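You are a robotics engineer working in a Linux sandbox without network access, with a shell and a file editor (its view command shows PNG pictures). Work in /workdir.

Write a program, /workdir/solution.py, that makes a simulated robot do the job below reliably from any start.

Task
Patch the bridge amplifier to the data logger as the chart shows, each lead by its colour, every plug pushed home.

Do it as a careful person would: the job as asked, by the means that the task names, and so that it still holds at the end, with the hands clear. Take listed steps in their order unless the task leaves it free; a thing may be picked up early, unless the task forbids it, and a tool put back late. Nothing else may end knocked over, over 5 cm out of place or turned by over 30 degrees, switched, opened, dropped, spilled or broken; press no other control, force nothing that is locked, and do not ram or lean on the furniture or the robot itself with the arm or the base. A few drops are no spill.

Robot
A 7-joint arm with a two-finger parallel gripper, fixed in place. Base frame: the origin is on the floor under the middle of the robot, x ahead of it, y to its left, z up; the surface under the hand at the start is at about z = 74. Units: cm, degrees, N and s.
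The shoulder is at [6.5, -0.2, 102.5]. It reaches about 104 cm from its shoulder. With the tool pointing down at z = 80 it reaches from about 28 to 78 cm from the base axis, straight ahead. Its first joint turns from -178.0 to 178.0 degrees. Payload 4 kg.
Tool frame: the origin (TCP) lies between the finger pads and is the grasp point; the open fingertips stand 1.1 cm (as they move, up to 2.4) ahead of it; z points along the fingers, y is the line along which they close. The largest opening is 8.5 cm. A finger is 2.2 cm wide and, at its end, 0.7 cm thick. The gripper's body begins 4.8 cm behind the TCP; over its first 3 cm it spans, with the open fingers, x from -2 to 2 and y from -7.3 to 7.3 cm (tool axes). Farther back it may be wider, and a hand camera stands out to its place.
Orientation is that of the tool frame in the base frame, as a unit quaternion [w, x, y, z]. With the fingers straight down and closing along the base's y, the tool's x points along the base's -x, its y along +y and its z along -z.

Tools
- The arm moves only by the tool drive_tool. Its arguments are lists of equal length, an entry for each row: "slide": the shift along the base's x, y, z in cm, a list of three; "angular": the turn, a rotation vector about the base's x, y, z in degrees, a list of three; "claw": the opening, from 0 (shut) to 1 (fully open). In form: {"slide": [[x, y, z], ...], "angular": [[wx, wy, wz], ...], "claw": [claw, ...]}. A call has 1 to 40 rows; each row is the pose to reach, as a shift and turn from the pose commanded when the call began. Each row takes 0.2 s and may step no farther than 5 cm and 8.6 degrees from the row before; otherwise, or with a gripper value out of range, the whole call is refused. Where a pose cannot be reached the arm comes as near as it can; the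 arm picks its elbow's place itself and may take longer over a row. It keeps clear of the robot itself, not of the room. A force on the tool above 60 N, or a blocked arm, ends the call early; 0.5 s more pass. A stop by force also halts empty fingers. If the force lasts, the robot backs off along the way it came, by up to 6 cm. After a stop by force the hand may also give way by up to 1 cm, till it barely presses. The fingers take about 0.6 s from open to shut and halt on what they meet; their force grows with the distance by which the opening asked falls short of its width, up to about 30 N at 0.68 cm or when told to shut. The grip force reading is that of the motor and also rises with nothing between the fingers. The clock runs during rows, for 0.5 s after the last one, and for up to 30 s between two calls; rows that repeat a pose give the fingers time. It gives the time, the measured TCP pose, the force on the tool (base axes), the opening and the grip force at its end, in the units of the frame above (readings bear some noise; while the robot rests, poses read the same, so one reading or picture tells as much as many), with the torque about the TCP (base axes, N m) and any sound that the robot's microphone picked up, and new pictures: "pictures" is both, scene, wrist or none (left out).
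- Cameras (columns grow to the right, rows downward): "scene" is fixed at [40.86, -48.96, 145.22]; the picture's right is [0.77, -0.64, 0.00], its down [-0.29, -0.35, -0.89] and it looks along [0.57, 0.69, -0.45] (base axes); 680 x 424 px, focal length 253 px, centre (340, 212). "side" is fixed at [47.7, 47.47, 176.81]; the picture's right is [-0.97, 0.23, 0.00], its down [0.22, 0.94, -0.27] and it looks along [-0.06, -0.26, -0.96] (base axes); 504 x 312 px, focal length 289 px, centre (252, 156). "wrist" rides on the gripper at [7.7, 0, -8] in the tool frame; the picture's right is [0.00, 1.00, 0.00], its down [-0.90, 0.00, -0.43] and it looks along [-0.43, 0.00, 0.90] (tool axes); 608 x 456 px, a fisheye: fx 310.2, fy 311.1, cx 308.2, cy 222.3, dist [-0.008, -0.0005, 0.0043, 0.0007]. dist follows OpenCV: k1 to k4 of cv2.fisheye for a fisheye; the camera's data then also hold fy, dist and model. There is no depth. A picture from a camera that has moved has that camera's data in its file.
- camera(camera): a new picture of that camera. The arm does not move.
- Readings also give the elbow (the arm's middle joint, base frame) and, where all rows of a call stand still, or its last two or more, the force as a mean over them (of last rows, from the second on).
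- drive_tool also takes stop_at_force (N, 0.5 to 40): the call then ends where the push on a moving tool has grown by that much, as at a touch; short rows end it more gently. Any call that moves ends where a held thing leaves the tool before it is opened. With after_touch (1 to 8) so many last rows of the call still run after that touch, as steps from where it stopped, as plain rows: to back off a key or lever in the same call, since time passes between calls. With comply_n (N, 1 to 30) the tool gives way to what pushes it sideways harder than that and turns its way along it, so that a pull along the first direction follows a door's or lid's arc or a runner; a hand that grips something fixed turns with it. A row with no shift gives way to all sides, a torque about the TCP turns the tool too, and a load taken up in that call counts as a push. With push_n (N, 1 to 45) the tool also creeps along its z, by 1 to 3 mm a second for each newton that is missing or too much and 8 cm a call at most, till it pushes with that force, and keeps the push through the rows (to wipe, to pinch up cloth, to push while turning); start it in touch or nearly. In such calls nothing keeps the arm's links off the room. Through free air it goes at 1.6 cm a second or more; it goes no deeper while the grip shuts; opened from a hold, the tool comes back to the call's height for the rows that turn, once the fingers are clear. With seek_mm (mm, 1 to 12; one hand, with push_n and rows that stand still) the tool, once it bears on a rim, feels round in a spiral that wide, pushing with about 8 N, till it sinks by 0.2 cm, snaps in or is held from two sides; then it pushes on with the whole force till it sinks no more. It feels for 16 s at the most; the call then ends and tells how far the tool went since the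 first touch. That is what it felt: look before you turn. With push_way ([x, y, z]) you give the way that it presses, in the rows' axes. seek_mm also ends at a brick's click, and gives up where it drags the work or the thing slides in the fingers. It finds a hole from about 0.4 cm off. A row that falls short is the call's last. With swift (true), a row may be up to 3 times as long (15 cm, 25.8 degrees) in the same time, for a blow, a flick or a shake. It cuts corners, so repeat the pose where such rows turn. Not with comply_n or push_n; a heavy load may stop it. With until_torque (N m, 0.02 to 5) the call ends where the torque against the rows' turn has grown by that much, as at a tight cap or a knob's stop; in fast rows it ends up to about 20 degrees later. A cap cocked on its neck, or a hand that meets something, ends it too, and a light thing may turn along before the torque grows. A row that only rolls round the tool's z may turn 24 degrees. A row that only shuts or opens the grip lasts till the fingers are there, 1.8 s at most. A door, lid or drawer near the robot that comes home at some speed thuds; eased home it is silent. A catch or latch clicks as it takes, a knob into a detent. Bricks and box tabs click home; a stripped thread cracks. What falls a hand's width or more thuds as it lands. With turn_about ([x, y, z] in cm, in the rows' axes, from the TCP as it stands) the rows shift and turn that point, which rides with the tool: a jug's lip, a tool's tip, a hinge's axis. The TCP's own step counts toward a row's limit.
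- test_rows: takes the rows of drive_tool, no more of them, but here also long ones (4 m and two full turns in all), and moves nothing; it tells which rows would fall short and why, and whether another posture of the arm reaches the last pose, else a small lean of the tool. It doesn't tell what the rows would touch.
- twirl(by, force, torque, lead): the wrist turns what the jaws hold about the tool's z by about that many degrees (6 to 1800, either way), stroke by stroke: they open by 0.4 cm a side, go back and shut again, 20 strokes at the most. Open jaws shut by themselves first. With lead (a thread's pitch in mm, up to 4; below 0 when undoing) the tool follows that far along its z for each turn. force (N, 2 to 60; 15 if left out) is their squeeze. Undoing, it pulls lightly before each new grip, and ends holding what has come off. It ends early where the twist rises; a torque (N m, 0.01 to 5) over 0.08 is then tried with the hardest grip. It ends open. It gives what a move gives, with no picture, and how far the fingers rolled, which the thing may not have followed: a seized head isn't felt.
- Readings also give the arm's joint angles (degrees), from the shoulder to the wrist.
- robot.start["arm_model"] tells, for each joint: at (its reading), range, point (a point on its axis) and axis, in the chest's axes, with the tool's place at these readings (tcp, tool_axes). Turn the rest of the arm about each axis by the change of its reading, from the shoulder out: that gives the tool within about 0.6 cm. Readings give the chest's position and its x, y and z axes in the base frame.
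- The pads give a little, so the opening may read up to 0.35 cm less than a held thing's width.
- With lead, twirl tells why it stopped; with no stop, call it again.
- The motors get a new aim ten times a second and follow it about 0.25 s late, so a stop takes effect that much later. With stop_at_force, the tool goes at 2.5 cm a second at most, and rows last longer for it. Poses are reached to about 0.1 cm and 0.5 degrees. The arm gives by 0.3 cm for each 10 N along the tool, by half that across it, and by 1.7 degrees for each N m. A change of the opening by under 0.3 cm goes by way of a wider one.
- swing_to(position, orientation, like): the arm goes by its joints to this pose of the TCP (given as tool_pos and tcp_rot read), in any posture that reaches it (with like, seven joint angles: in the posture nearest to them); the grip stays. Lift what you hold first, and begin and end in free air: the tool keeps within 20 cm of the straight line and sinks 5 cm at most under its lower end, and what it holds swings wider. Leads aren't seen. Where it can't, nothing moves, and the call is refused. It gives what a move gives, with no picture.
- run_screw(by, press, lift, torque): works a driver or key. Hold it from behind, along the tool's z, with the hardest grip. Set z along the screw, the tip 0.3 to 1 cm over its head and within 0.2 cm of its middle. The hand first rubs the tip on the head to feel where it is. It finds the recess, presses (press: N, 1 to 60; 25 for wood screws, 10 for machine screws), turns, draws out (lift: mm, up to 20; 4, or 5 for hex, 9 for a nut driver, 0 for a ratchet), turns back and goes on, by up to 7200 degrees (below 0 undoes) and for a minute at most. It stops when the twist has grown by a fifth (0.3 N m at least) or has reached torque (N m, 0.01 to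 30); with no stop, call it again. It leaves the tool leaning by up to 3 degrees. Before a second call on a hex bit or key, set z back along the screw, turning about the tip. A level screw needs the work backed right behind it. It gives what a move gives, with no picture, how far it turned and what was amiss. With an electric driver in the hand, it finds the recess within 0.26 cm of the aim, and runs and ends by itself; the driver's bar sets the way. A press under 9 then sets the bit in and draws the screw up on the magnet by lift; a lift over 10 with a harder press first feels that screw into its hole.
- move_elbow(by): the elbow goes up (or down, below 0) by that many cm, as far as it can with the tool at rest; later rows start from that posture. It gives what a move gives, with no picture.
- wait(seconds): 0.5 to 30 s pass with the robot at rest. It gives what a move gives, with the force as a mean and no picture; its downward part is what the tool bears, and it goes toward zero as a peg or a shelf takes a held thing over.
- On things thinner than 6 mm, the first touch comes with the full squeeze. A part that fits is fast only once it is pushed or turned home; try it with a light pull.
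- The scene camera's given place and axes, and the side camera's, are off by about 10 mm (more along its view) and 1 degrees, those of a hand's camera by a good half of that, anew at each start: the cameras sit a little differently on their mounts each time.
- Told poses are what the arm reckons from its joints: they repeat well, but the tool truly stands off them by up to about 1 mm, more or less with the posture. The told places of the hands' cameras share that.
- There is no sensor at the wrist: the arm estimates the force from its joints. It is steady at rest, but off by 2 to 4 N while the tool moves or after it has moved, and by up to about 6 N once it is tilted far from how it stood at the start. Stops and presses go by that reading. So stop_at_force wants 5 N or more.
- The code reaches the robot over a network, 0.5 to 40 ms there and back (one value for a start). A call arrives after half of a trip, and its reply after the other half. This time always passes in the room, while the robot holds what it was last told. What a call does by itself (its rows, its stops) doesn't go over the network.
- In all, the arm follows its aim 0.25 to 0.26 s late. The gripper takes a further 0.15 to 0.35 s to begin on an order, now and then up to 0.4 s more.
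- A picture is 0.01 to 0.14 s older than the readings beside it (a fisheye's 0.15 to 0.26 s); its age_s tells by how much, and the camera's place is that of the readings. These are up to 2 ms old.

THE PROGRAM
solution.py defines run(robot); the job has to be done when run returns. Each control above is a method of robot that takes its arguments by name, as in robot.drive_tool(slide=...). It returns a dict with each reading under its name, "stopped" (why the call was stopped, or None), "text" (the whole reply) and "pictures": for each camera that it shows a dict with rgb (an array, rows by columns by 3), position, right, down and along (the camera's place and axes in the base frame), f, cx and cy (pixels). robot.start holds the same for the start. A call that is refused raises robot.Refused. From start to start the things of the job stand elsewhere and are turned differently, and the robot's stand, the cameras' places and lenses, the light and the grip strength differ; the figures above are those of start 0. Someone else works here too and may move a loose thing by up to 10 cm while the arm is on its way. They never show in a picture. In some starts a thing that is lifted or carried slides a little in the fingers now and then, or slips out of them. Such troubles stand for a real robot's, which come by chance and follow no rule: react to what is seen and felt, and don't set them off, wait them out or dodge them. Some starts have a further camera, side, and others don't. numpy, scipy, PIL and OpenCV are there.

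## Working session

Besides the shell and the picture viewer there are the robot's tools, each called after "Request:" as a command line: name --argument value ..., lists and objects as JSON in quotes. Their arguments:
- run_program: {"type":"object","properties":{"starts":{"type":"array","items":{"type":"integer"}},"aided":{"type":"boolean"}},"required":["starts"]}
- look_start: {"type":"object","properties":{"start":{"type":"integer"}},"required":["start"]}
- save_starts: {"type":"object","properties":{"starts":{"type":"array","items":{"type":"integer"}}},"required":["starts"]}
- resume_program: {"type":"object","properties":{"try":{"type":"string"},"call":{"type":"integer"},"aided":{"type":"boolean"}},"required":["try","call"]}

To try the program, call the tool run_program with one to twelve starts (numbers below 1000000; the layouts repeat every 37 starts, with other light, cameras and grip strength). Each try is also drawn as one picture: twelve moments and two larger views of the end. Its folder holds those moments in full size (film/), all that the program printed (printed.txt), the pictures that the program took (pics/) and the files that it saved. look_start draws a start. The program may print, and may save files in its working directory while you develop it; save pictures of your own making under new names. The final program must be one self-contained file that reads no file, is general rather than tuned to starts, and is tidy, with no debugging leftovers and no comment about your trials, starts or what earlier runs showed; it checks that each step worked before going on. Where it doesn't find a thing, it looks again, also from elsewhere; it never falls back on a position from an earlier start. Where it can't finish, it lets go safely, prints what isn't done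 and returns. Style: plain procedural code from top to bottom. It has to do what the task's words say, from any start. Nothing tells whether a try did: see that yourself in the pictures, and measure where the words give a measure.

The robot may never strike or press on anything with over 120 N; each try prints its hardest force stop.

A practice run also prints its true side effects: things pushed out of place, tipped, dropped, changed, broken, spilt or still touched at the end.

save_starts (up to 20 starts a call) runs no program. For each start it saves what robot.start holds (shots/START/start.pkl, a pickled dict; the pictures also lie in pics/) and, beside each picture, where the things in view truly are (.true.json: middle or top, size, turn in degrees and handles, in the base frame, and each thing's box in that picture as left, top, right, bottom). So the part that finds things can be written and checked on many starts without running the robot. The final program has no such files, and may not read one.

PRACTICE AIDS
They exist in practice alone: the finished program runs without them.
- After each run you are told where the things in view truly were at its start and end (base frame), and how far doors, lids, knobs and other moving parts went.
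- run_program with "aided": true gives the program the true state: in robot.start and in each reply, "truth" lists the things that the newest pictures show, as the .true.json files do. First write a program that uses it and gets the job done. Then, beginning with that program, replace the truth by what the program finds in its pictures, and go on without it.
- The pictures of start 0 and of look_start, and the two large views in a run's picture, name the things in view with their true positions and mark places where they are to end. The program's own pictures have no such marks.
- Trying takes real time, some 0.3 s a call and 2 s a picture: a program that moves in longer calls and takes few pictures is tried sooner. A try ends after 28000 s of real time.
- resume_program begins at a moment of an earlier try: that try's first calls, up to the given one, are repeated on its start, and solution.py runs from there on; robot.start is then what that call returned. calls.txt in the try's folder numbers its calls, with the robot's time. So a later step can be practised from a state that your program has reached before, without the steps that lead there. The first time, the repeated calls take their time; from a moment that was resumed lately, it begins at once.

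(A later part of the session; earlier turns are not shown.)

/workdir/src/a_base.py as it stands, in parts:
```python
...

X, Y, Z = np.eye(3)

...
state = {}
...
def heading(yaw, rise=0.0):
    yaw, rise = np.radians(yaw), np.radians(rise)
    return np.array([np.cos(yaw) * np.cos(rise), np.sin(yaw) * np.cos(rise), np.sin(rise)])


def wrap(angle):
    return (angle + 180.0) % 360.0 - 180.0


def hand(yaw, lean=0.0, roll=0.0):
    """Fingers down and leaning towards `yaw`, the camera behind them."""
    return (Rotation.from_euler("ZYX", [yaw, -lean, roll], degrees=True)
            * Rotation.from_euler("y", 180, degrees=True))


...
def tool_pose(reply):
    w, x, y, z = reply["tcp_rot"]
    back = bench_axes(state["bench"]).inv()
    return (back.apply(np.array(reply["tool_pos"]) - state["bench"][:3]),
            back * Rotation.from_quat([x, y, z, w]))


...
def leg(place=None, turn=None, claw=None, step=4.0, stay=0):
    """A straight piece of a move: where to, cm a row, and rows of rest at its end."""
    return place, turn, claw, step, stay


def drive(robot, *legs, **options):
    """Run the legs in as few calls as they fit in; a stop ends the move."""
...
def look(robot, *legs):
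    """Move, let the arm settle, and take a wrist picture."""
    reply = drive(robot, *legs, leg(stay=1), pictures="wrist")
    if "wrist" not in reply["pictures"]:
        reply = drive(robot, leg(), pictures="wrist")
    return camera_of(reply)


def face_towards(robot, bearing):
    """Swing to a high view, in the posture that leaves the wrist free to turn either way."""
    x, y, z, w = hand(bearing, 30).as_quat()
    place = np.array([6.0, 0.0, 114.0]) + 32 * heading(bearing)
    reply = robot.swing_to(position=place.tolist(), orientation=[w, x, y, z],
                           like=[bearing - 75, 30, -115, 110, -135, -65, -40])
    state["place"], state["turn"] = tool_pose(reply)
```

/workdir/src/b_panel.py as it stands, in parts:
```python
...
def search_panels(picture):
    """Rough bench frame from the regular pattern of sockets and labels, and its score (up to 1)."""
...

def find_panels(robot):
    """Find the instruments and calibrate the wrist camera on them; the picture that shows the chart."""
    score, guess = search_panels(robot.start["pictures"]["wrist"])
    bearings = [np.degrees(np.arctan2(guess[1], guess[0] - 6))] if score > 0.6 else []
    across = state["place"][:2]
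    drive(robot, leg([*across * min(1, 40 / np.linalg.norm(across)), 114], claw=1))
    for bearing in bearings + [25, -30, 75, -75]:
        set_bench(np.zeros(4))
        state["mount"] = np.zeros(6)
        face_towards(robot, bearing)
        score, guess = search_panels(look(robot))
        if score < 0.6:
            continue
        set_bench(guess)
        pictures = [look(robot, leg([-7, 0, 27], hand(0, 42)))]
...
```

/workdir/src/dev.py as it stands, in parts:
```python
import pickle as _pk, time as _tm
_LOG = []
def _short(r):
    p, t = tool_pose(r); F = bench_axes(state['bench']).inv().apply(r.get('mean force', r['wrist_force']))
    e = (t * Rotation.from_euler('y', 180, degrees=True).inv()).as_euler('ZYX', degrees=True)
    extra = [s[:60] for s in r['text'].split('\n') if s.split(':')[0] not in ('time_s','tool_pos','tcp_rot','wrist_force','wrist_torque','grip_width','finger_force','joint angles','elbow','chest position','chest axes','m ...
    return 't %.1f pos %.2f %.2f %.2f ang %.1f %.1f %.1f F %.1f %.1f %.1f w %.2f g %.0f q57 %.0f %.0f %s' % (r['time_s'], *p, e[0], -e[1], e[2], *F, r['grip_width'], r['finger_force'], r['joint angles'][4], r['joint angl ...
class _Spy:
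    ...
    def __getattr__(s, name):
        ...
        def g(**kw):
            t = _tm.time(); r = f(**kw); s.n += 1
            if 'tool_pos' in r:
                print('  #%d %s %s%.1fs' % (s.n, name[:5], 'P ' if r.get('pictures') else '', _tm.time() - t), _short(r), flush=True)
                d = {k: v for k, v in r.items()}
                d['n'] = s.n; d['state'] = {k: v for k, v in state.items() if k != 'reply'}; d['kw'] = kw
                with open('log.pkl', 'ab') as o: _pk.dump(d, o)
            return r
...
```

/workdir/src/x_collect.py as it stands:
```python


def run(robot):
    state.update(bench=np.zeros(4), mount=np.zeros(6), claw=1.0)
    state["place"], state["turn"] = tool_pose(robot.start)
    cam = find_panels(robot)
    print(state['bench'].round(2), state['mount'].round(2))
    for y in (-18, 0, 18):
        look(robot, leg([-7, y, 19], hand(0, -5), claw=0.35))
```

Request:
run_program --starts '[1,2,14,15,16,18,27,28,29,31,36,12]' --aided true

```text
start 1: the program ran to its end; ended at 41 s after 11 calls; force stops 0; side effects: none; picture: runs/007_start1/film.png
truly, at the start (base frame, cm): red lead middle [29.8, 58.6, 74.5]; red plug middle [29.7, 69.0, 74.7], turned 160.0 degrees; red plug middle [34.0, 67.5, 74.7], turned 160.0 degrees; green lead middle [47.1, 28.5, 74.8]; green plug middle [49.6, 38.2, 74.7], turned 154.0 degrees; green plug middle [53.9, 36.1, 74.7], turned 155.0 degrees; blue lead middle [22.0, 51.4, 74.3]; blue plug middle [26.8, 60.4, 74.7], turned 139.0 degrees; blue plug middle [30.3, 57.4, 74.7], turned 139.0 degrees; yellow lead middle [34.8, 29.6, 74.3]; yellow plug middle [40.2, 38.3, 74.7], turned 135.0 degrees; yellow plug middle [43.4, 35.0, 74.7], turned 135.0 degrees;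 white lead middle [58.1, 11.2, 74.3]; white plug middle [62.1, 20.5, 74.7], turned 143.0 degrees; white plug middle [65.8, 17.8, 74.7], turned 144.0 degrees; orange lead middle [30.2, 44.7, 74.3]
truly, at the end (base frame, cm): red lead middle [29.8, 58.6, 74.5]; red plug middle [29.7, 69.0, 74.7], turned 160.0 degrees; red plug middle [34.0, 67.5, 74.7], turned 160.0 degrees; green lead middle [47.1, 28.5, 74.8]; green plug middle [49.6, 38.2, 74.7], turned 154.0 degrees; green plug middle [53.9, 36.1, 74.7], turned 155.0 degrees; blue lead middle [22.0, 51.4, 74.3]; blue plug middle [26.8, 60.4, 74.7], turned 139.0 degrees; blue plug middle [30.3, 57.4, 74.7], turned 139.0 degrees; yellow lead middle [34.8, 29.6, 74.3]; yellow plug middle [40.2, 38.3, 74.7], turned 135.0 degrees; yellow plug middle [43.4, 35.0, 74.7], turned 135.0 degrees; white lead middle [58.1, 11.2, 74.3]; white plug middle [62.1, 20.5, 74.7], turned 143.0 degrees; white plug middle [65.8, 17.8, 74.7], turned 144.0 degrees; orange lead middle [30.2, 44.7, 74.3]
  #1 drive 2.4s t 1.9 pos 21.12 33.91 114.00 ang -0.0 0.1 0.1 F -0.6 -0.9 -2.9 w 8.50 g 0 q57 0 114 
  #2 swing 23.0s t 19.3 pos 28.08 23.13 114.00 ang 46.4 30.3 0.0 F 2.3 -1.3 0.5 w 8.50 g 0 q57 -138 -46 
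  #3 drive P 7.1s t 20.3 pos 28.08 23.14 114.00 ang 46.4 30.3 0.0 F 1.7 -1.2 0.4 w 8.50 g 0 q57 -138 -46 
  #4 drive P 12.0s t 23.6 pos -6.98 -0.02 26.95 ang 0.1 41.5 -0.1 F -0.6 -2.9 -0.8 w 8.50 g 0 q57 -105 -66 
  #5 drive P 7.0s t 26.8 pos -3.95 5.94 18.00 ang -39.9 14.6 0.1 F -0.2 -1.4 -0.8 w 8.50 g 0 q57 -127 -84 
  #6 drive P 6.9s t 29.3 pos -4.01 -0.06 19.92 ang -0.1 19.8 20.1 F -0.3 -2.8 -0.9 w 8.50 g 0 q57 -130 -28 
  #7 drive P 6.1s t 31.6 pos -3.95 -6.09 17.97 ang 39.9 14.9 -0.1 F -0.6 -1.5 -0.8 w 8.50 g 0 q57 -122 10 
  #8 drive P 6.4s t 34.1 pos -3.96 -0.01 14.02 ang -0.1 4.7 -0.1 F -0.7 -1.7 0.5 w 8.50 g 0 q57 -125 -36 
panels: 67 sightings of sockets, error 0.11 px
[49.79 46.91 74.01 44.96] [ 0.57 -0.19  0.05 -0.12 -0.33 -0.26]
  #9 drive P 6.8s t 37.0 pos -7.02 -18.02 19.05 ang -0.3 -5.0 -0.1 F 0.2 -0.6 -1.1 w 2.97 g 0 q57 -128 -11 
  #10 drive P 4.4s t 38.9 pos -7.03 -0.08 19.04 ang -0.3 -5.4 -0.1 F 0.3 -1.0 -0.6 w 2.97 g 0 q57 -132 -30 
  #11 drive P 4.6s t 40.9 pos -6.95 18.01 18.95 ang -0.3 -5.5 -0.1 F -0.1 -1.4 -0.7 w 2.97 g 0 q57 -132 -42

start 2: the program crashed; ended at 2 s after 2 calls; force stops 0; side effects: none; picture: runs/007_start2/film.png
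truly, at the start (base frame, cm): red lead middle [22.5, 59.0, 74.3]; red plug middle [24.5, 69.0, 74.7], turned 156.0 degrees; red plug middle [28.7, 67.1, 74.7], turned 156.0 degrees; green lead middle [40.2, 24.7, 74.5]; green plug middle [41.2, 34.7, 74.7], turned 161.0 degrees; green plug middle [45.6, 33.4, 74.7], turned 162.0 degrees; blue lead middle [7.4, 57.1, 74.3]; blue plug middle [16.1, 62.5, 74.7], turned 109.0 degrees; blue plug middle [17.6, 58.1, 74.7], turned 109.0 degrees; yellow lead middle [40.9, 33.2, 74.3]; yellow plug middle [41.5, 43.4, 74.7], turned 164.0 degrees; yellow plug middle [46.0, 42.1, 74.7], turned 163.0 degrees; white lead middle [55.6, 24.1, 74.3]; white plug middle [64.3, 29.6, 74.7], turned 109.0 degrees; white plug middle [65.7, 25.2, 74.7], turned 109.0 degrees; orange lead middle [24.6, 49.8, 74.3]
truly, at the end (base frame, cm): red lead middle [22.5, 59.0, 74.3]; red plug middle [24.5, 69.0, 74.7], turned 156.0 degrees; red plug middle [28.7, 67.1, 74.7], turned 156.0 degrees; green lead middle [40.2, 24.7, 74.5]; green plug middle [41.2, 34.7, 74.7], turned 161.0 degrees; green plug middle [45.6, 33.4, 74.7], turned 162.0 degrees; blue lead middle [7.4, 57.1, 74.3]; blue plug middle [16.1, 62.5, 74.7], turned 109.0 degrees; blue plug middle [17.6, 58.1, 74.7], turned 109.0 degrees; yellow lead middle [40.9, 33.2, 74.3]; yellow plug middle [41.5, 43.4, 74.7], turned 164.0 degrees; yellow plug middle [46.0, 42.1, 74.7], turned 163.0 degrees; white lead middle [55.6, 24.1, 74.3]; white plug middle [64.3, 29.6, 74.7], turned 109.0 degrees; white plug middle [65.7, 25.2, 74.7], turned 109.0 degrees; orange lead middle [24.6, 49.8, 74.3]
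  #1 drive 3.3s t 2.2 pos 4.40 37.44 114.01 ang 0.0 -0.0 0.2 F 0.3 0.5 -2.3 w 8.53 g 0 q57 2 86 
Traceback (most recent call last):
  File "solution.py", line 287, in run
    try: _run(_Spy(robot))
         ~~~~^^^^^^^^^^^^^
  File "solution.py", line 259, in run
    cam = find_panels(robot)
  File "solution.py", line 233, in find_panels
    face_towards(robot, bearing)
    ~~~~~~~~~~~~^^^^^^^^^^^^^^^^
  File "solution.py", line 150, in face_towards
    reply = robot.swing_to(position=place.tolist(), orientation=[w, x, y, z],
  File "solution.py", line 277, in g
    t = _tm.time(); r = f(**kw); s.n += 1
                        ~^^^^^^
Refused: it found no way there; nothing moved

start 14: the program ran to its end; ended at 37 s after 11 calls; force stops 0; side effects: none; picture: runs/007_start14/film.png
truly, at the start (base frame, cm): red lead middle [24.6, 50.6, 74.7]; red plug middle [26.7, 60.8, 74.7], turned 141.0 degrees; red plug middle [30.3, 58.0, 74.7], turned 141.0 degrees; green lead middle [38.9, 12.5, 74.3]; green plug middle [41.3, 22.4, 74.7], turned 153.0 degrees; green plug middle [45.4, 20.4, 74.7], turned 153.0 degrees; blue lead middle [13.9, 48.7, 74.3]; blue plug middle [22.7, 53.7, 74.7], turned 106.0 degrees; blue plug middle [24.0, 49.3, 74.7], turned 107.0 degrees; yellow lead middle [37.4, 21.7, 74.3]; yellow plug middle [38.7, 31.7, 74.7], turned 162.0 degrees; yellow plug middle [43.1, 30.3, 74.7], turned 162.0 degrees; white lead middle [57.0, 16.2, 74.3]; white plug middle [64.6, 23.0, 74.7], turned 119.0 degrees; white plug middle [66.8, 18.9, 74.7], turned 119.0 degrees; orange lead middle [22.9, 34.2, 74.3]
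truly, at the end (base frame, cm): red lead middle [24.6, 50.6, 74.7]; red plug middle [26.7, 60.8, 74.7], turned 141.0 degrees; red plug middle [30.3, 58.0, 74.7], turned 141.0 degrees; green lead middle [38.9, 12.5, 74.3]; green plug middle [41.3, 22.4, 74.7], turned 153.0 degrees; green plug middle [45.4, 20.4, 74.7], turned 153.0 degrees; blue lead middle [13.9, 48.7, 74.3]; blue plug middle [22.7, 53.7, 74.7], turned 106.0 degrees; blue plug middle [24.0, 49.3, 74.7], turned 107.0 degrees; yellow lead middle [37.4, 21.7, 74.3]; yellow plug middle [38.7, 31.7, 74.7], turned 162.0 degrees; yellow plug middle [43.1, 30.3, 74.7], turned 162.0 degrees; white lead middle [57.0, 16.2, 74.3]; white plug middle [64.6, 23.0, 74.7], turned 119.0 degrees; white plug middle [66.8, 18.9, 74.7], turned 119.0 degrees; orange lead middle [22.9, 34.2, 74.3]
  #1 drive 3.0s t 2.7 pos 7.77 39.25 113.97 ang 0.2 0.1 0.2 F 0.5 -0.1 0.5 w 8.51 g 0 q57 3 90 
  #2 swing 19.5s t 16.4 pos 29.89 21.30 113.99 ang 41.9 30.1 0.1 F 1.0 -1.8 -1.0 w 8.51 g 0 q57 -138 -47 
  #3 drive P 5.9s t 17.3 pos 29.89 21.30 113.99 ang 41.8 30.1 0.1 F 0.9 -1.8 -0.9 w 8.51 g 0 q57 -138 -47 
  #4 drive P 8.9s t 20.5 pos -7.04 -0.03 27.04 ang -0.1 41.9 -0.1 F -0.0 0.0 1.2 w 8.51 g 0 q57 -103 -67 
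  #5 drive P 6.8s t 23.7 pos -4.01 6.00 17.96 ang -40.2 15.1 -0.3 F -0.2 -0.4 0.0 w 8.51 g 0 q57 -126 -91 
  #6 drive P 6.9s t 26.2 pos -4.03 -0.03 20.06 ang -0.3 20.1 19.7 F -1.1 0.2 0.1 w 8.51 g 0 q57 -128 -30 
  #7 drive P 7.9s t 28.4 pos -3.98 -6.06 18.00 ang 39.7 15.0 -0.1 F 0.0 -0.3 -0.7 w 8.51 g 0 q57 -120 6 
  #8 drive P 8.2s t 30.8 pos -3.97 -0.01 14.05 ang -0.3 4.7 -0.3 F 1.8 -0.2 0.7 w 8.51 g 0 q57 -123 -42 
panels: 67 sightings of sockets, error 0.12 px
[46.36 36.61 73.99 45.1 ] [ 0.31 -0.23  0.39 -0.17  0.12 -0.07]
  #9 drive P 7.3s t 33.5 pos -7.06 -18.02 18.98 ang -0.3 -5.2 -0.1 F 0.0 -0.9 -0.6 w 3.00 g 0 q57 -127 -15 
  #10 drive P 5.1s t 35.4 pos -7.04 -0.03 19.04 ang -0.2 -5.1 -0.4 F -0.1 -1.1 1.8 w 3.00 g 0 q57 -132 -36 
  #11 drive P 6.7s t 37.4 pos -7.04 17.99 18.97 ang -0.2 -5.1 -0.4 F 0.8 -0.3 2.5 w 3.00 g 0 q57 -134 -53

start 15: the program ran to its end; ended at 40 s after 11 calls; force stops 0; side effects: none; picture: runs/007_start15/film.png
truly, at the start (base frame, cm): red lead middle [21.3, 47.2, 74.3]; red plug middle [27.3, 55.4, 74.7], turned 131.0 degrees; red plug middle [30.3, 51.9, 74.7], turned 131.0 degrees; green lead middle [37.2, 23.5, 74.9]; green plug middle [45.4, 29.4, 74.7], turned -45.0 degrees; green plug middle [45.9, 24.5, 74.7], turned -98.0 degrees; blue lead middle [12.7, 53.7, 74.3]; blue plug middle [20.2, 60.6, 74.7], turned 120.0 degrees; blue plug middle [22.4, 56.6, 74.7], turned 120.0 degrees; yellow lead middle [34.7, 26.0, 74.3]; yellow plug middle [35.6, 36.2, 74.7], turned 163.0 degrees; yellow plug middle [40.0, 34.6, 74.7], turned 162.0 degrees; white lead middle [52.6, 11.7, 74.3]; white plug middle [60.4, 18.3, 74.7], turned 117.0 degrees; white plug middle [62.5, 14.2, 74.7], turned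 117.0 degrees; orange lead middle [23.7, 35.3, 74.3]
truly, at the end (base frame, cm): red lead middle [21.3, 47.2, 74.3]; red plug middle [27.3, 55.4, 74.7], turned 131.0 degrees; red plug middle [30.3, 51.9, 74.7], turned 131.0 degrees; green lead middle [37.2, 23.5, 74.9]; green plug middle [45.4, 29.4, 74.7], turned -45.0 degrees; green plug middle [45.9, 24.5, 74.7], turned -98.0 degrees; blue lead middle [12.7, 53.7, 74.3]; blue plug middle [20.2, 60.6, 74.7], turned 120.0 degrees; blue plug middle [22.4, 56.6, 74.7], turned 120.0 degrees; yellow lead middle [34.7, 26.0, 74.3]; yellow plug middle [35.6, 36.2, 74.7], turned 163.0 degrees; yellow plug middle [40.0, 34.6, 74.7], turned 162.0 degrees; white lead middle [52.6, 11.7, 74.3]; white plug middle [60.4, 18.3, 74.7], turned 117.0 degrees; white plug middle [62.5, 14.2, 74.7], turned 117.0 degrees; orange lead middle [23.7, 35.3, 74.3]
  #1 drive 2.3s t 1.5 pos 37.40 4.34 114.01 ang -0.0 0.1 0.1 F 0.5 0.1 -0.5 w 8.51 g 0 q57 29 134 
  #2 swing 21.1s t 17.5 pos 27.95 23.28 114.06 ang 47.0 30.2 0.0 F 1.6 0.0 0.3 w 8.51 g 0 q57 -138 -47 
  #3 drive P 4.3s t 18.4 pos 27.94 23.30 114.05 ang 47.0 30.2 0.0 F 1.6 -0.3 0.4 w 8.51 g 0 q57 -138 -47 
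  #4 drive P 5.7s t 21.4 pos -7.02 0.11 26.93 ang -0.4 41.8 0.2 F -0.4 -1.7 -0.7 w 8.51 g 0 q57 -100 -74 
  #5 drive P 6.0s t 24.8 pos -4.02 6.09 17.90 ang -40.3 14.7 0.0 F 1.0 -1.9 2.4 w 8.51 g 0 q57 -124 -93 
  #6 drive P 5.1s t 27.3 pos -3.99 -0.01 19.97 ang 0.1 19.8 19.9 F 0.7 -1.3 0.0 w 8.51 g 0 q57 -124 -35 
  #7 drive P 4.7s t 29.5 pos -4.01 -5.97 17.97 ang 39.7 14.6 -0.1 F 0.2 -0.4 1.6 w 8.51 g 0 q57 -118 2 
  #8 drive P 4.3s t 32.1 pos -3.96 0.10 13.97 ang -0.3 4.6 -0.2 F 0.8 -1.7 -0.5 w 8.51 g 0 q57 -121 -44 
panels: 63 sightings of sockets, error 0.11 px
[46.24 43.65 74.07 45.23] [-0.03  0.75 -0.15 -0.07 -0.77 -0.08]
  #9 drive P 4.5s t 35.1 pos -6.96 -17.95 18.90 ang -0.4 -5.2 -0.1 F 0.7 -1.5 -0.7 w 2.96 g 0 q57 -127 -18 
  #10 drive P 5.0s t 37.8 pos -7.00 0.06 18.98 ang -0.4 -5.2 -0.1 F 1.1 -1.8 1.0 w 2.96 g 0 q57 -131 -38 
  #11 drive P 5.1s t 40.5 pos -6.95 18.06 18.95 ang -0.4 -5.2 -0.1 F 2.0 -1.0 -0.5 w 2.96 g 0 q57 -131 -51

start 16: the program crashed; ended at 2 s after 2 calls; force stops 0; side effects: none; picture: runs/007_start16/film.png
truly, at the start (base frame, cm): red lead middle [44.4, 32.1, 74.3]; red plug middle [54.5, 32.7, 74.7], turned 81.0 degrees; red plug middle [53.8, 28.2, 74.7], turned 81.0 degrees; green lead middle [33.4, -8.8, 74.3]; green plug middle [42.2, -3.8, 74.7], turned 106.0 degrees; green plug middle [43.5, -8.2, 74.7], turned 107.0 degrees; blue lead middle [37.2, 25.5, 74.3]; blue plug middle [47.3, 26.7, 74.7], turned 83.0 degrees; blue plug middle [46.8, 22.1, 74.7], turned 83.0 degrees; yellow lead middle [33.0, 2.5, 74.3]; yellow plug middle [42.5, 6.2, 74.7], turned 98.0 degrees; yellow plug middle [43.2, 1.6, 74.7], turned 98.0 degrees; white lead middle [38.7, -26.4, 74.3]; white plug middle [48.3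, -23.1, 74.7], turned 96.0 degrees; white plug middle [48.8, -27.7, 74.7], turned 96.0 degrees; orange lead middle [31.8, 10.6, 74.3]
truly, at the end (base frame, cm): red lead middle [44.4, 32.1, 74.3]; red plug middle [54.5, 32.7, 74.7], turned 81.0 degrees; red plug middle [53.8, 28.2, 74.7], turned 81.0 degrees; green lead middle [33.4, -8.8, 74.3]; green plug middle [42.2, -3.8, 74.7], turned 106.0 degrees; green plug middle [43.5, -8.2, 74.7], turned 107.0 degrees; blue lead middle [37.2, 25.5, 74.3]; blue plug middle [47.3, 26.7, 74.7], turned 83.0 degrees; blue plug middle [46.8, 22.1, 74.7], turned 83.0 degrees; yellow lead middle [33.0, 2.5, 74.3]; yellow plug middle [42.5, 6.2, 74.7], turned 98.0 degrees; yellow plug middle [43.2, 1.6, 74.7], turned 98.0 degrees; white lead middle [38.7, -26.4, 74.3]; white plug middle [48.3, -23.1, 74.7], turned 96.0 degrees; white plug middle [48.8, -27.7, 74.7], turned 96.0 degrees; orange lead middle [31.8, 10.6, 74.3]
  #1 drive 3.2s t 1.8 pos 36.04 -10.75 114.00 ang 0.0 -0.1 0.0 F -1.2 -0.1 3.4 w 8.52 g 0 q57 -0 -160 
Traceback (most recent call last):
  File "solution.py", line 287, in run
    try: _run(_Spy(robot))
         ~~~~^^^^^^^^^^^^^
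  File "solution.py", line 259, in run
    cam = find_panels(robot)
  File "solution.py", line 233, in find_panels
    face_towards(robot, bearing)
    ~~~~~~~~~~~~^^^^^^^^^^^^^^^^
  File "solution.py", line 150, in face_towards
    reply = robot.swing_to(position=place.tolist(), orientation=[w, x, y, z],
  File "solution.py", line 277, in g
    t = _tm.time(); r = f(**kw); s.n += 1
                        ~^^^^^^
Refused: it found no way there; nothing moved

start 18: the program crashed; ended at 2 s after 2 calls; force stops 0; side effects: none; picture: runs/007_start18/film.png
truly, at the start (base frame, cm): red lead middle [49.5, -14.5, 74.3]; red plug middle [59.1, -18.0, 74.7], turned 57.0 degrees; red plug middle [56.6, -21.9, 74.7], turned 57.0 degrees; green lead middle [34.2, -31.9, 74.3]; green plug middle [41.7, -38.8, 74.7], turned 34.0 degrees; green plug middle [37.9, -41.4, 74.7], turned 34.0 degrees; blue lead middle [62.4, -17.9, 74.3]; blue plug middle [70.7, -21.6, 74.7], turned 71.0 degrees; blue plug middle [69.2, -25.9, 74.7], turned 71.0 degrees; yellow lead middle [43.9, -20.3, 74.9]; yellow plug middle [46.7, -29.1, 74.7], turned -156.0 degrees; yellow plug middle [43.0, -30.3, 74.7], turned 172.0 degrees; white lead middle [21.2, -45.0, 74.3]; white plug middle [27.2, -53.4, 74.7], turned 19.0 degrees; white plug middle [22.8, -54.9, 74.7], turned 26.0 degrees; orange lead middle [41.4, -19.5, 74.3]
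truly, at the end (base frame, cm): red lead middle [49.5, -14.5, 74.3]; red plug middle [59.1, -18.0, 74.7], turned 57.0 degrees; red plug middle [56.6, -21.9, 74.7], turned 57.0 degrees; green lead middle [34.2, -31.9, 74.3]; green plug middle [41.7, -38.8, 74.7], turned 34.0 degrees; green plug middle [37.9, -41.4, 74.7], turned 34.0 degrees; blue lead middle [62.4, -17.9, 74.3]; blue plug middle [70.7, -21.6, 74.7], turned 71.0 degrees; blue plug middle [69.2, -25.9, 74.7], turned 71.0 degrees; yellow lead middle [43.9, -20.3, 74.9]; yellow plug middle [46.7, -29.1, 74.7], turned -156.0 degrees; yellow plug middle [43.0, -30.3, 74.7], turned 172.0 degrees; white lead middle [21.2, -45.0, 74.3]; white plug middle [27.2, -53.4, 74.7], turned 19.0 degrees; white plug middle [22.8, -54.9, 74.7], turned 26.0 degrees; orange lead middle [41.4, -19.5, 74.3]
  #1 drive 1.6s t 1.4 pos 19.58 -32.09 114.07 ang 0.1 -0.0 -0.1 F -0.1 0.4 -0.6 w 8.51 g 0 q57 -0 -112 
Traceback (most recent call last):
  File "solution.py", line 287, in run
    try: _run(_Spy(robot))
         ~~~~^^^^^^^^^^^^^
  File "solution.py", line 259, in run
    cam = find_panels(robot)
  File "solution.py", line 233, in find_panels
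    face_towards(robot, bearing)
    ~~~~~~~~~~~~^^^^^^^^^^^^^^^^
  File "solution.py", line 150, in face_towards
    reply = robot.swing_to(position=place.tolist(), orientation=[w, x, y, z],
  File "solution.py", line 277, in g
    t = _tm.time(); r = f(**kw); s.n += 1
                        ~^^^^^^
Refused: it found no way there; nothing moved

start 27: the program ran to its end; ended at 39 s after 11 calls; force stops 0; side effects: none; picture: runs/007_start27/film.png
truly, at the start (base frame, cm): red lead middle [26.5, 40.0, 74.3]; red plug middle [30.5, 49.3, 74.7], turned 143.0 degrees; red plug middle [34.2, 46.6, 74.7], turned 144.0 degrees; green lead middle [40.0, 16.8, 74.3]; green plug middle [44.9, 25.8, 74.7], turned 138.0 degrees; green plug middle [48.3, 22.7, 74.7], turned 138.0 degrees; blue lead middle [27.0, 50.5, 74.3]; blue plug middle [32.4, 59.0, 74.7], turned 138.0 degrees; blue plug middle [35.8, 55.9, 74.7], turned 138.0 degrees; yellow lead middle [37.5, 30.5, 74.3]; yellow plug middle [44.6, 37.8, 74.7], turned 123.0 degrees; yellow plug middle [47.1, 33.9, 74.7], turned 123.0 degrees; white lead middle [59.2, 5.5, 74.5]; white plug middle [61.9, 15.3, 74.7], turned 150.0 degrees; white plug middle [66.0, 13.0, 74.7], turned 152.0 degrees; orange lead middle [28.2, 27.5, 74.5]
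truly, at the end (base frame, cm): red lead middle [26.5, 40.0, 74.3]; red plug middle [30.5, 49.3, 74.7], turned 143.0 degrees; red plug middle [34.2, 46.6, 74.7], turned 144.0 degrees; green lead middle [40.0, 16.8, 74.3]; green plug middle [44.9, 25.8, 74.7], turned 138.0 degrees; green plug middle [48.3, 22.7, 74.7], turned 138.0 degrees; blue lead middle [27.0, 50.5, 74.3]; blue plug middle [32.4, 59.0, 74.7], turned 138.0 degrees; blue plug middle [35.8, 55.9, 74.7], turned 138.0 degrees; yellow lead middle [37.5, 30.5, 74.3]; yellow plug middle [44.6, 37.8, 74.7], turned 123.0 degrees; yellow plug middle [47.1, 33.9, 74.7], turned 123.0 degrees; white lead middle [59.2, 5.5, 74.5]; white plug middle [61.9, 15.3, 74.7], turned 150.0 degrees; white plug middle [66.0, 13.0, 74.7], turned 152.0 degrees; orange lead middle [28.2, 27.5, 74.5]
  #1 drive 2.1s t 2.0 pos 39.90 -2.84 114.00 ang 0.0 0.2 0.0 F -1.4 -1.4 -0.1 w 8.51 g 0 q57 35 142 
  #2 swing 20.8s t 17.4 pos 29.44 21.79 114.02 ang 43.2 30.0 -0.2 F -2.3 -0.4 1.0 w 8.51 g 0 q57 -138 -46 
  #3 drive P 6.9s t 18.4 pos 29.44 21.79 114.01 ang 43.3 30.0 -0.1 F -1.9 -0.1 1.1 w 8.51 g 0 q57 -138 -46 
  #4 drive P 7.7s t 21.6 pos -7.02 0.04 27.02 ang -0.2 41.8 0.4 F 0.4 3.4 0.9 w 8.51 g 0 q57 -106 -63 
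  #5 drive P 8.0s t 24.7 pos -3.98 6.03 17.96 ang -40.2 14.9 -0.1 F -0.3 0.5 0.9 w 8.51 g 0 q57 -126 -87 
  #6 drive P 8.7s t 27.2 pos -3.96 0.05 20.04 ang -0.1 20.0 19.8 F -0.7 1.4 1.4 w 8.51 g 0 q57 -129 -26 
  #7 drive P 8.0s t 29.4 pos -3.96 -5.96 18.01 ang 39.6 14.9 0.4 F -1.8 1.2 0.7 w 8.51 g 0 q57 -122 11 
  #8 drive P 9.0s t 31.9 pos -3.99 0.05 13.99 ang -0.0 5.0 0.1 F -0.5 0.8 -0.3 w 8.51 g 0 q57 -124 -37 
panels: 66 sightings of sockets, error 0.18 px
[49.81 40.18 74.11 44.88] [0.16 0.02 0.74 0.01 0.13 0.26]
  #9 drive P 6.0s t 34.6 pos -7.03 -17.96 18.98 ang -0.4 -4.9 -0.1 F -1.4 -0.2 0.6 w 2.97 g 0 q57 -128 -10 
  #10 drive P 5.6s t 36.6 pos -7.01 0.05 19.01 ang -0.4 -4.9 -0.1 F -1.2 0.8 0.2 w 2.97 g 0 q57 -132 -32 
  #11 drive P 5.4s t 38.5 pos -7.07 18.01 19.02 ang -0.4 -5.0 -0.1 F -1.0 0.3 -0.2 w 2.97 g 0 q57 -133 -47

start 28: the program crashed; ended at 2 s after 2 calls; force stops 0; side effects: none; picture: runs/007_start28/film.png
truly, at the start (base frame, cm): red lead middle [16.8, 32.9, 74.6]; red plug middle [23.9, 39.9, 74.7], turned -42.0 degrees; red plug middle [25.8, 35.8, 74.7], turned -79.0 degrees; green lead middle [39.9, 15.6, 74.4]; green plug middle [45.4, 23.6, 74.7], turned 139.0 degrees; green plug middle [48.9, 20.6, 74.7], turned 139.0 degrees; blue lead middle [25.6, 49.0, 74.3]; blue plug middle [28.3, 58.2, 74.7], turned 162.0 degrees; blue plug middle [32.7, 56.8, 74.7], turned 162.0 degrees; yellow lead middle [35.7, 21.7, 74.3]; yellow plug middle [37.8, 31.7, 74.7], turned 155.0 degrees; yellow plug middle [42.0, 29.8, 74.7], turned 155.0 degrees; white lead middle [61.5, 8.8, 74.3]; white plug middle [63.1, 18.9, 74.7], turned 158.0 degrees; white plug middle [67.4, 17.1, 74.7], turned 158.0 degrees; orange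 lead middle [21.4, 39.6, 74.3]
truly, at the end (base frame, cm): red lead middle [16.8, 32.9, 74.6]; red plug middle [23.9, 39.9, 74.7], turned -42.0 degrees; red plug middle [25.8, 35.8, 74.7], turned -79.0 degrees; green lead middle [39.9, 15.6, 74.4]; green plug middle [45.4, 23.6, 74.7], turned 139.0 degrees; green plug middle [48.9, 20.6, 74.7], turned 139.0 degrees; blue lead middle [25.6, 49.0, 74.3]; blue plug middle [28.3, 58.2, 74.7], turned 162.0 degrees; blue plug middle [32.7, 56.8, 74.7], turned 162.0 degrees; yellow lead middle [35.7, 21.7, 74.3]; yellow plug middle [37.8, 31.7, 74.7], turned 155.0 degrees; yellow plug middle [42.0, 29.8, 74.7], turned 155.0 degrees; white lead middle [61.5, 8.8, 74.3]; white plug middle [63.1, 18.9, 74.7], turned 158.0 degrees; white plug middle [67.4, 17.1, 74.7], turned 158.0 degrees; orange lead middle [21.4, 39.6, 74.3]
  #1 drive 2.0s t 1.6 pos 23.56 29.29 113.96 ang -0.1 0.0 -0.1 F -0.7 1.1 -0.9 w 8.51 g 0 q57 0 121 
Traceback (most recent call last):
  File "solution.py", line 287, in run
    try: _run(_Spy(robot))
         ~~~~^^^^^^^^^^^^^
  File "solution.py", line 259, in run
    cam = find_panels(robot)
  File "solution.py", line 233, in find_panels
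    face_towards(robot, bearing)
    ~~~~~~~~~~~~^^^^^^^^^^^^^^^^
  File "solution.py", line 150, in face_towards
    reply = robot.swing_to(position=place.tolist(), orientation=[w, x, y, z],
  File "solution.py", line 277, in g
    t = _tm.time(); r = f(**kw); s.n += 1
                        ~^^^^^^
Refused: it found no way there; nothing moved

start 29: the program crashed; ended at 2 s after 2 calls; force stops 0; side effects: none; picture: runs/007_start29/film.png
truly, at the start (base frame, cm): red lead middle [25.4, 46.7, 74.8]; red plug middle [26.3, 56.6, 74.7], turned 165.0 degrees; red plug middle [30.7, 55.4, 74.7], turned 165.0 degrees; green lead middle [39.5, 18.2, 74.3]; green plug middle [46.3, 25.7, 74.7], turned 125.0 degrees; green plug middle [48.9, 21.9, 74.7], turned 125.0 degrees; blue lead middle [18.7, 39.5, 74.3]; blue plug middle [25.6, 47.0, 74.7], turned 125.0 degrees; blue plug middle [28.2, 43.2, 74.7], turned 125.0 degrees; yellow lead middle [35.2, 26.0, 74.3]; yellow plug middle [41.5, 34.0, 74.7], turned 129.0 degrees; yellow plug middle [44.4, 30.4, 74.7], turned 129.0 degrees; white lead middle [57.1, 13.2, 74.3]; white plug middle [66.6, 17.0, 74.7], turned 101.0 degrees; white plug middle [67.2, 12.4, 74.7], turned 99.0 degrees; orange lead middle [27.0, 27.2, 74.3]
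truly, at the end (base frame, cm): red lead middle [25.4, 46.7, 74.8]; red plug middle [26.3, 56.6, 74.7], turned 165.0 degrees; red plug middle [30.7, 55.4, 74.7], turned 165.0 degrees; green lead middle [39.5, 18.2, 74.3]; green plug middle [46.3, 25.7, 74.7], turned 125.0 degrees; green plug middle [48.9, 21.9, 74.7], turned 125.0 degrees; blue lead middle [18.7, 39.5, 74.3]; blue plug middle [25.6, 47.0, 74.7], turned 125.0 degrees; blue plug middle [28.2, 43.2, 74.7], turned 125.0 degrees; yellow lead middle [35.2, 26.0, 74.3]; yellow plug middle [41.5, 34.0, 74.7], turned 129.0 degrees; yellow plug middle [44.4, 30.4, 74.7], turned 129.0 degrees; white lead middle [57.1, 13.2, 74.3]; white plug middle [66.6, 17.0, 74.7], turned 101.0 degrees; white plug middle [67.2, 12.4, 74.7], turned 99.0 degrees; orange lead middle [27.0, 27.2, 74.3]
  #1 drive 2.1s t 1.8 pos 37.04 6.49 113.99 ang 0.0 -0.1 0.1 F -0.1 -0.4 1.1 w 8.52 g 0 q57 23 139 
Traceback (most recent call last):
  File "solution.py", line 287, in run
    try: _run(_Spy(robot))
         ~~~~^^^^^^^^^^^^^
  File "solution.py", line 259, in run
    cam = find_panels(robot)
  File "solution.py", line 233, in find_panels
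    face_towards(robot, bearing)
    ~~~~~~~~~~~~^^^^^^^^^^^^^^^^
  File "solution.py", line 150, in face_towards
    reply = robot.swing_to(position=place.tolist(), orientation=[w, x, y, z],
  File "solution.py", line 277, in g
    t = _tm.time(); r = f(**kw); s.n += 1
                        ~^^^^^^
Refused: it found no way there; nothing moved

start 31: the program crashed; ended at 2 s after 2 calls; force stops 0; side effects: none; picture: runs/007_start31/film.png
truly, at the start (base frame, cm): red lead middle [27.3, 18.8, 74.3]; red plug middle [37.0, 21.9, 74.7], turned 95.0 degrees; red plug middle [37.4, 17.3, 74.7], turned 95.0 degrees; green lead middle [30.9, -4.5, 74.3]; green plug middle [41.0, -3.4, 74.7], turned 86.0 degrees; green plug middle [40.5, -7.9, 74.7], turned 83.0 degrees; blue lead middle [45.2, 25.1, 74.3]; blue plug middle [51.7, 32.9, 74.7], turned 127.0 degrees; blue plug middle [54.4, 29.3, 74.7], turned 127.0 degrees; yellow lead middle [32.5, 2.1, 74.5]; yellow plug middle [42.0, 5.8, 74.7], turned 98.0 degrees; yellow plug middle [42.7, 1.3, 74.7], turned 97.0 degrees; white lead middle [26.4, -17.7, 74.3]; white plug middle [36.3, -15.2, 74.7], turned 91.0 degrees; white plug middle [36.3, -19.8, 74.7], turned 91.0 degrees; orange lead middle [39.5, 0.2, 74.3]
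truly, at the end (base frame, cm): red lead middle [27.3, 18.8, 74.3]; red plug middle [37.0, 21.9, 74.7], turned 95.0 degrees; red plug middle [37.4, 17.3, 74.7], turned 95.0 degrees; green lead middle [30.9, -4.5, 74.3]; green plug middle [41.0, -3.4, 74.7], turned 86.0 degrees; green plug middle [40.5, -7.9, 74.7], turned 83.0 degrees; blue lead middle [45.2, 25.1, 74.3]; blue plug middle [51.7, 32.9, 74.7], turned 127.0 degrees; blue plug middle [54.4, 29.3, 74.7], turned 127.0 degrees; yellow lead middle [32.5, 2.1, 74.5]; yellow plug middle [42.0, 5.8, 74.7], turned 98.0 degrees; yellow plug middle [42.7, 1.3, 74.7], turned 97.0 degrees; white lead middle [26.4, -17.7, 74.3]; white plug middle [36.3, -15.2, 74.7], turned 91.0 degrees; white plug middle [36.3, -19.8, 74.7], turned 91.0 degrees; orange lead middle [39.5, 0.2, 74.3]
  #1 drive 2.5s t 1.9 pos 31.08 -25.21 114.02 ang 0.0 0.2 -0.1 F 1.3 0.7 -0.9 w 8.53 g 0 q57 -0 -134 
Traceback (most recent call last):
  File "solution.py", line 287, in run
    try: _run(_Spy(robot))
         ~~~~^^^^^^^^^^^^^
  File "solution.py", line 259, in run
    cam = find_panels(robot)
  File "solution.py", line 233, in find_panels
    face_towards(robot, bearing)
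    ~~~~~~~~~~~~^^^^^^^^^^^^^^^^
  File "solution.py", line 150, in face_towards
    reply = robot.swing_to(position=place.tolist(), orientation=[w, x, y, z],
  File "solution.py", line 277, in g
    t = _tm.time(); r = f(**kw); s.n += 1
                        ~^^^^^^
Refused: it found no way there; nothing moved

start 36: the program ran to its end; ended at 38 s after 11 calls; force stops 0; side effects: none; picture: runs/007_start36/film.png
truly, at the start (base frame, cm): red lead middle [40.6, -12.7, 74.3]; red plug middle [49.4, -17.8, 74.7], turned 47.0 degrees; red plug middle [46.2, -21.2, 74.7], turned 47.0 degrees; green lead middle [23.8, -30.5, 74.3]; green plug middle [32.5, -35.7, 74.7], turned 47.0 degrees; green plug middle [29.4, -39.0, 74.7], turned 44.0 degrees; blue lead middle [49.1, -4.1, 74.3]; blue plug middle [57.8, -9.3, 74.7], turned 46.0 degrees; blue plug middle [54.7, -12.6, 74.7], turned 46.0 degrees; yellow lead middle [30.4, -25.5, 74.3]; yellow plug middle [39.1, -31.0, 74.7], turned 45.0 degrees; yellow plug middle [35.8, -34.2, 74.7], turned 45.0 degrees; white lead middle [15.8, -44.1, 74.3]; white plug middle [24.1, -49.9, 74.7], turned 42.0 degrees; white plug middle [20.7, -53.0, 74.7], turned 42.0 degrees; orange lead middle [34.5, -17.2, 74.3]
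truly, at the end (base frame, cm): red lead middle [40.6, -12.7, 74.3]; red plug middle [49.4, -17.8, 74.7], turned 47.0 degrees; red plug middle [46.2, -21.2, 74.7], turned 47.0 degrees; green lead middle [23.8, -30.5, 74.3]; green plug middle [32.5, -35.7, 74.7], turned 47.0 degrees; green plug middle [29.4, -39.0, 74.7], turned 44.0 degrees; blue lead middle [49.1, -4.1, 74.3]; blue plug middle [57.8, -9.3, 74.7], turned 46.0 degrees; blue plug middle [54.7, -12.6, 74.7], turned 46.0 degrees; yellow lead middle [30.4, -25.5, 74.3]; yellow plug middle [39.1, -31.0, 74.7], turned 45.0 degrees; yellow plug middle [35.8, -34.2, 74.7], turned 45.0 degrees; white lead middle [15.8, -44.1, 74.3]; white plug middle [24.1, -49.9, 74.7], turned 42.0 degrees; white plug middle [20.7, -53.0, 74.7], turned 42.0 degrees; orange lead middle [34.5, -17.2, 74.3]
  #1 drive 1.9s t 1.6 pos 28.28 -28.22 114.02 ang 0.0 0.1 -0.1 F 2.8 1.0 -1.4 w 8.51 g 0 q57 -2 -125 
  #2 swing 18.9s t 17.6 pos 27.83 -23.44 114.02 ang -47.1 30.0 -0.1 F -0.9 1.3 -1.7 w 8.51 g 0 q57 -135 -51 
  #3 drive P 4.6s t 18.5 pos 27.83 -23.45 114.02 ang -46.9 30.0 -0.1 F -0.8 1.4 -1.6 w 8.51 g 0 q57 -135 -51 
  #4 drive P 5.7s t 21.1 pos -7.10 -0.01 26.99 ang 0.1 41.9 -0.1 F -2.4 0.2 -1.6 w 8.51 g 0 q57 -100 -76 
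  #5 drive P 5.5s t 24.3 pos -4.07 5.94 17.94 ang -40.1 15.1 -0.0 F -0.5 1.9 -1.6 w 8.51 g 0 q57 -126 -100 
  #6 drive P 4.9s t 26.8 pos -4.02 -0.04 19.99 ang -0.1 20.3 20.0 F -1.7 0.6 -0.3 w 8.51 g 0 q57 -124 -38 
  #7 drive P 4.6s t 29.0 pos -4.02 -6.05 17.97 ang 39.9 14.8 0.1 F -1.0 2.1 -0.2 w 8.51 g 0 q57 -119 -0 
  #8 drive P 4.5s t 31.5 pos -3.97 -0.04 13.95 ang -0.0 5.0 0.1 F -0.3 0.9 -0.1 w 8.51 g 0 q57 -121 -50 
panels: 66 sightings of sockets, error 0.16 px
[ 39.92 -35.48  73.93 -44.82] [ 0.02 -0.11  1.06  0.66  0.34  0.41]
  #9 drive P 4.9s t 34.4 pos -7.04 -18.03 18.97 ang -0.0 -4.8 -0.0 F -0.2 1.3 -1.0 w 2.97 g 0 q57 -127 -20 
  #10 drive P 4.1s t 36.3 pos -7.07 -0.02 19.00 ang -0.0 -4.8 -0.0 F -0.7 1.5 0.5 w 2.97 g 0 q57 -133 -43 
  #11 drive P 4.1s t 38.2 pos -7.08 18.02 18.99 ang -0.0 -4.9 -0.2 F -0.6 1.8 -0.6 w 2.97 g 0 q57 -135 -61

start 12: the program ran to its end; ended at 38 s after 11 calls; force stops 0; side effects: none; picture: runs/007_start12/film.png
truly, at the start (base frame, cm): red lead middle [13.4, 43.8, 74.3]; red plug middle [22.0, 49.4, 74.7], turned 110.0 degrees; red plug middle [23.5, 45.0, 74.7], turned 110.0 degrees; green lead middle [44.1, 24.7, 74.3]; green plug middle [48.0, 34.1, 74.7], turned 145.0 degrees; green plug middle [51.7, 31.4, 74.7], turned 145.0 degrees; blue lead middle [21.3, 51.3, 74.5]; blue plug middle [26.5, 60.0, 74.7], turned 133.0 degrees; blue plug middle [29.7, 56.6, 74.7], turned 133.0 degrees; yellow lead middle [36.5, 32.1, 74.3]; yellow plug middle [40.2, 41.6, 74.7], turned 146.0 degrees; yellow plug middle [44.0, 39.0, 74.7], turned 146.0 degrees; white lead middle [52.3, 10.4, 74.3]; white plug middle [56.4, 19.7, 74.7], turned 143.0 degrees; white plug middle [60.1, 16.9, 74.7],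 turned 143.0 degrees; orange lead middle [23.8, 35.9, 74.3]
truly, at the end (base frame, cm): red lead middle [13.4, 43.8, 74.3]; red plug middle [22.0, 49.4, 74.7], turned 110.0 degrees; red plug middle [23.5, 45.0, 74.7], turned 110.0 degrees; green lead middle [44.1, 24.7, 74.3]; green plug middle [48.0, 34.1, 74.7], turned 145.0 degrees; green plug middle [51.7, 31.4, 74.7], turned 145.0 degrees; blue lead middle [21.3, 51.3, 74.5]; blue plug middle [26.5, 60.0, 74.7], turned 133.0 degrees; blue plug middle [29.7, 56.6, 74.7], turned 133.0 degrees; yellow lead middle [36.5, 32.1, 74.3]; yellow plug middle [40.2, 41.6, 74.7], turned 146.0 degrees; yellow plug middle [44.0, 39.0, 74.7], turned 146.0 degrees; white lead middle [52.3, 10.4, 74.3]; white plug middle [56.4, 19.7, 74.7], turned 143.0 degrees; white plug middle [60.1, 16.9, 74.7], turned 143.0 degrees; orange lead middle [23.8, 35.9, 74.3]
  #1 drive 2.9s t 1.8 pos 19.73 34.73 114.05 ang -0.0 0.1 0.2 F 0.1 2.4 -2.1 w 8.53 g 0 q57 0 111 
  #2 swing 20.3s t 16.8 pos 27.92 23.28 114.00 ang 46.7 30.2 0.1 F -0.5 1.7 -1.8 w 8.53 g 0 q57 -138 -46 
  #3 drive P 6.3s t 17.7 pos 27.92 23.28 114.00 ang 46.7 30.2 0.1 F -0.3 1.7 -1.5 w 8.53 g 0 q57 -138 -46 
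  #4 drive P 10.2s t 20.7 pos -6.97 0.00 27.00 ang -0.3 41.6 -0.1 F 4.1 0.4 -2.2 w 8.53 g 0 q57 -102 -73 
  #5 drive P 7.4s t 23.8 pos -3.98 5.99 18.00 ang -40.1 14.8 0.1 F 1.4 -0.5 -0.7 w 8.53 g 0 q57 -125 -90 
  #6 drive P 6.8s t 26.3 pos -3.94 -0.02 19.99 ang -0.0 20.0 19.8 F 1.0 1.5 -1.4 w 8.53 g 0 q57 -126 -34 
  #7 drive P 8.0s t 28.6 pos -3.97 -5.99 18.04 ang 40.0 14.8 -0.0 F 1.7 2.4 -2.0 w 8.53 g 0 q57 -120 4 
  #8 drive P 5.7s t 31.2 pos -3.97 0.05 13.99 ang 0.1 4.9 -0.2 F 1.5 2.1 -1.1 w 8.53 g 0 q57 -123 -43 
panels: 67 sightings of sockets, error 0.14 px
[46.47 43.46 74.02 44.91] [ 0.64 -0.22  0.08  0.13  0.51  0.55]
  #9 drive P 5.8s t 34.0 pos -7.01 -18.00 19.04 ang -0.2 -5.1 -0.0 F 0.6 1.2 0.4 w 2.96 g 0 q57 -128 -17 
  #10 drive P 4.8s t 36.0 pos -6.98 -0.02 19.00 ang -0.2 -5.1 -0.0 F 2.6 1.4 -1.1 w 2.96 g 0 q57 -131 -37 
  #11 drive P 4.3s t 37.9 pos -6.99 18.02 19.00 ang -0.2 -5.1 -0.0 F 1.9 2.3 0.4 w 2.96 g 0 q57 -132 -50
```

```bash
cd /workdir; python3 - <<'E'
s=open('src/a_base.py').read()
i=s.index('def face_towards')
s=s[:i]+'''def free_wrist(robot):
    """Turn the wrist over, so that its last joint works in mid-range instead of at its limit."""
    shoulder = np.array([6.0, 0.0, 102.5])
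    outward = (state["place"] - shoulder) * [1, 1, 0]
    outward /= np.linalg.norm(outward)
    wrist = shoulder + 24 * outward + 32 * Z
    reply = drive(robot, leg(wrist + WRIST_TO_TCP * state["turn"].apply(Z), claw=1))
    for _ in range(6):
        joints = list(reply["joint angles"])
        if joints[5] < 0 and abs(joints[4]) > 90:
            return True
        if abs(joints[5]) < 30:
            joints[4:] = [max(joints[4] - 180, -140), -joints[5], wrap(joints[6] + 180)]
            try:
                reply = robot.swing_to(position=reply["tool_pos"], orientation=reply["tcp_rot"], like=joints)
                state["place"], state["turn"] = tool_pose(reply)
                return True
            except robot.Refused:
                wrist = wrist + 3 * Z
        forearm = wrist - reply["elbow"]
        bend = Rotation.align_vectors([forearm], [state["turn"].apply(Z)])[0].as_rotvec(degrees=True)
        turn = Rotation.from_rotvec(bend * (1 - 20 / np.linalg.norm(bend)), degrees=True) * state["turn"]
        reply = drive(robot, leg(wrist + WRIST_TO_TCP * turn.apply(Z), turn))
    return False
'''
s=s.replace('X, Y, Z = np.eye(3)','WRIST_TO_TCP = 31.0\n\nX, Y, Z = np.eye(3)')
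open('src/a_base.py','w').write(s)
s=open('src/b_panel.py').read()
s=s.replace('''    across = state["place"][:2]
    drive(robot, leg([*across * min(1, 40 / np.linalg.norm(across)), 114], claw=1))
''','''    free_wrist(robot)
''').replace('''        face_towards(robot, bearing)
        score, guess = search_panels(look(robot))
''','''        score, guess = search_panels(look(robot, *round_to(bearing)))
''')
s=s.replace('def find_panels','''def round_to(bearing):
    """Legs round the robot's base to a high view along that bearing (bench frame = base frame)."""
    now = np.degrees(np.arctan2(state["place"][1], state["place"][0] - 6))
    bearings = np.linspace(now, bearing, 2 + int(abs(bearing - now) / 25))
    return [leg(np.array([6.0, 0.0, 110.0]) + 36 * heading(b), hand(b, 30)) for b in bearings]


def find_panels''')
open('src/b_panel.py','w').write(s)
s=open('src/dev.py').read()
s=s.replace("print('  #%d %s %s%.1fs' % (s.n, name[:5], 'P ' if r.get('pictures') else '', _tm.time() - t), _short(r), flush=True)","print('  #%d %s %s%.1fs' % (s.n, name[:5], 'P ' if r.get('pictures') else '', _tm.time() - t), _short(r), flush=True)")
s=s.replace("_LOG = []","""import builtins as _bi
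def print(*a, **k):
    with open('debug.txt', 'a') as o: _bi.print(*a, file=o)""").replace("q57 %.0f %.0f","q %s").replace("r['joint angles'][4], r['joint angles'][6]","' '.join('%.0f' % q for q in r['joint angles'])")
open('src/dev.py','w').write(s)
E
cat src/a_base.py src/b_panel.py src/x_collect.py src/dev.py > solution.py
```

```text
(no output)
```

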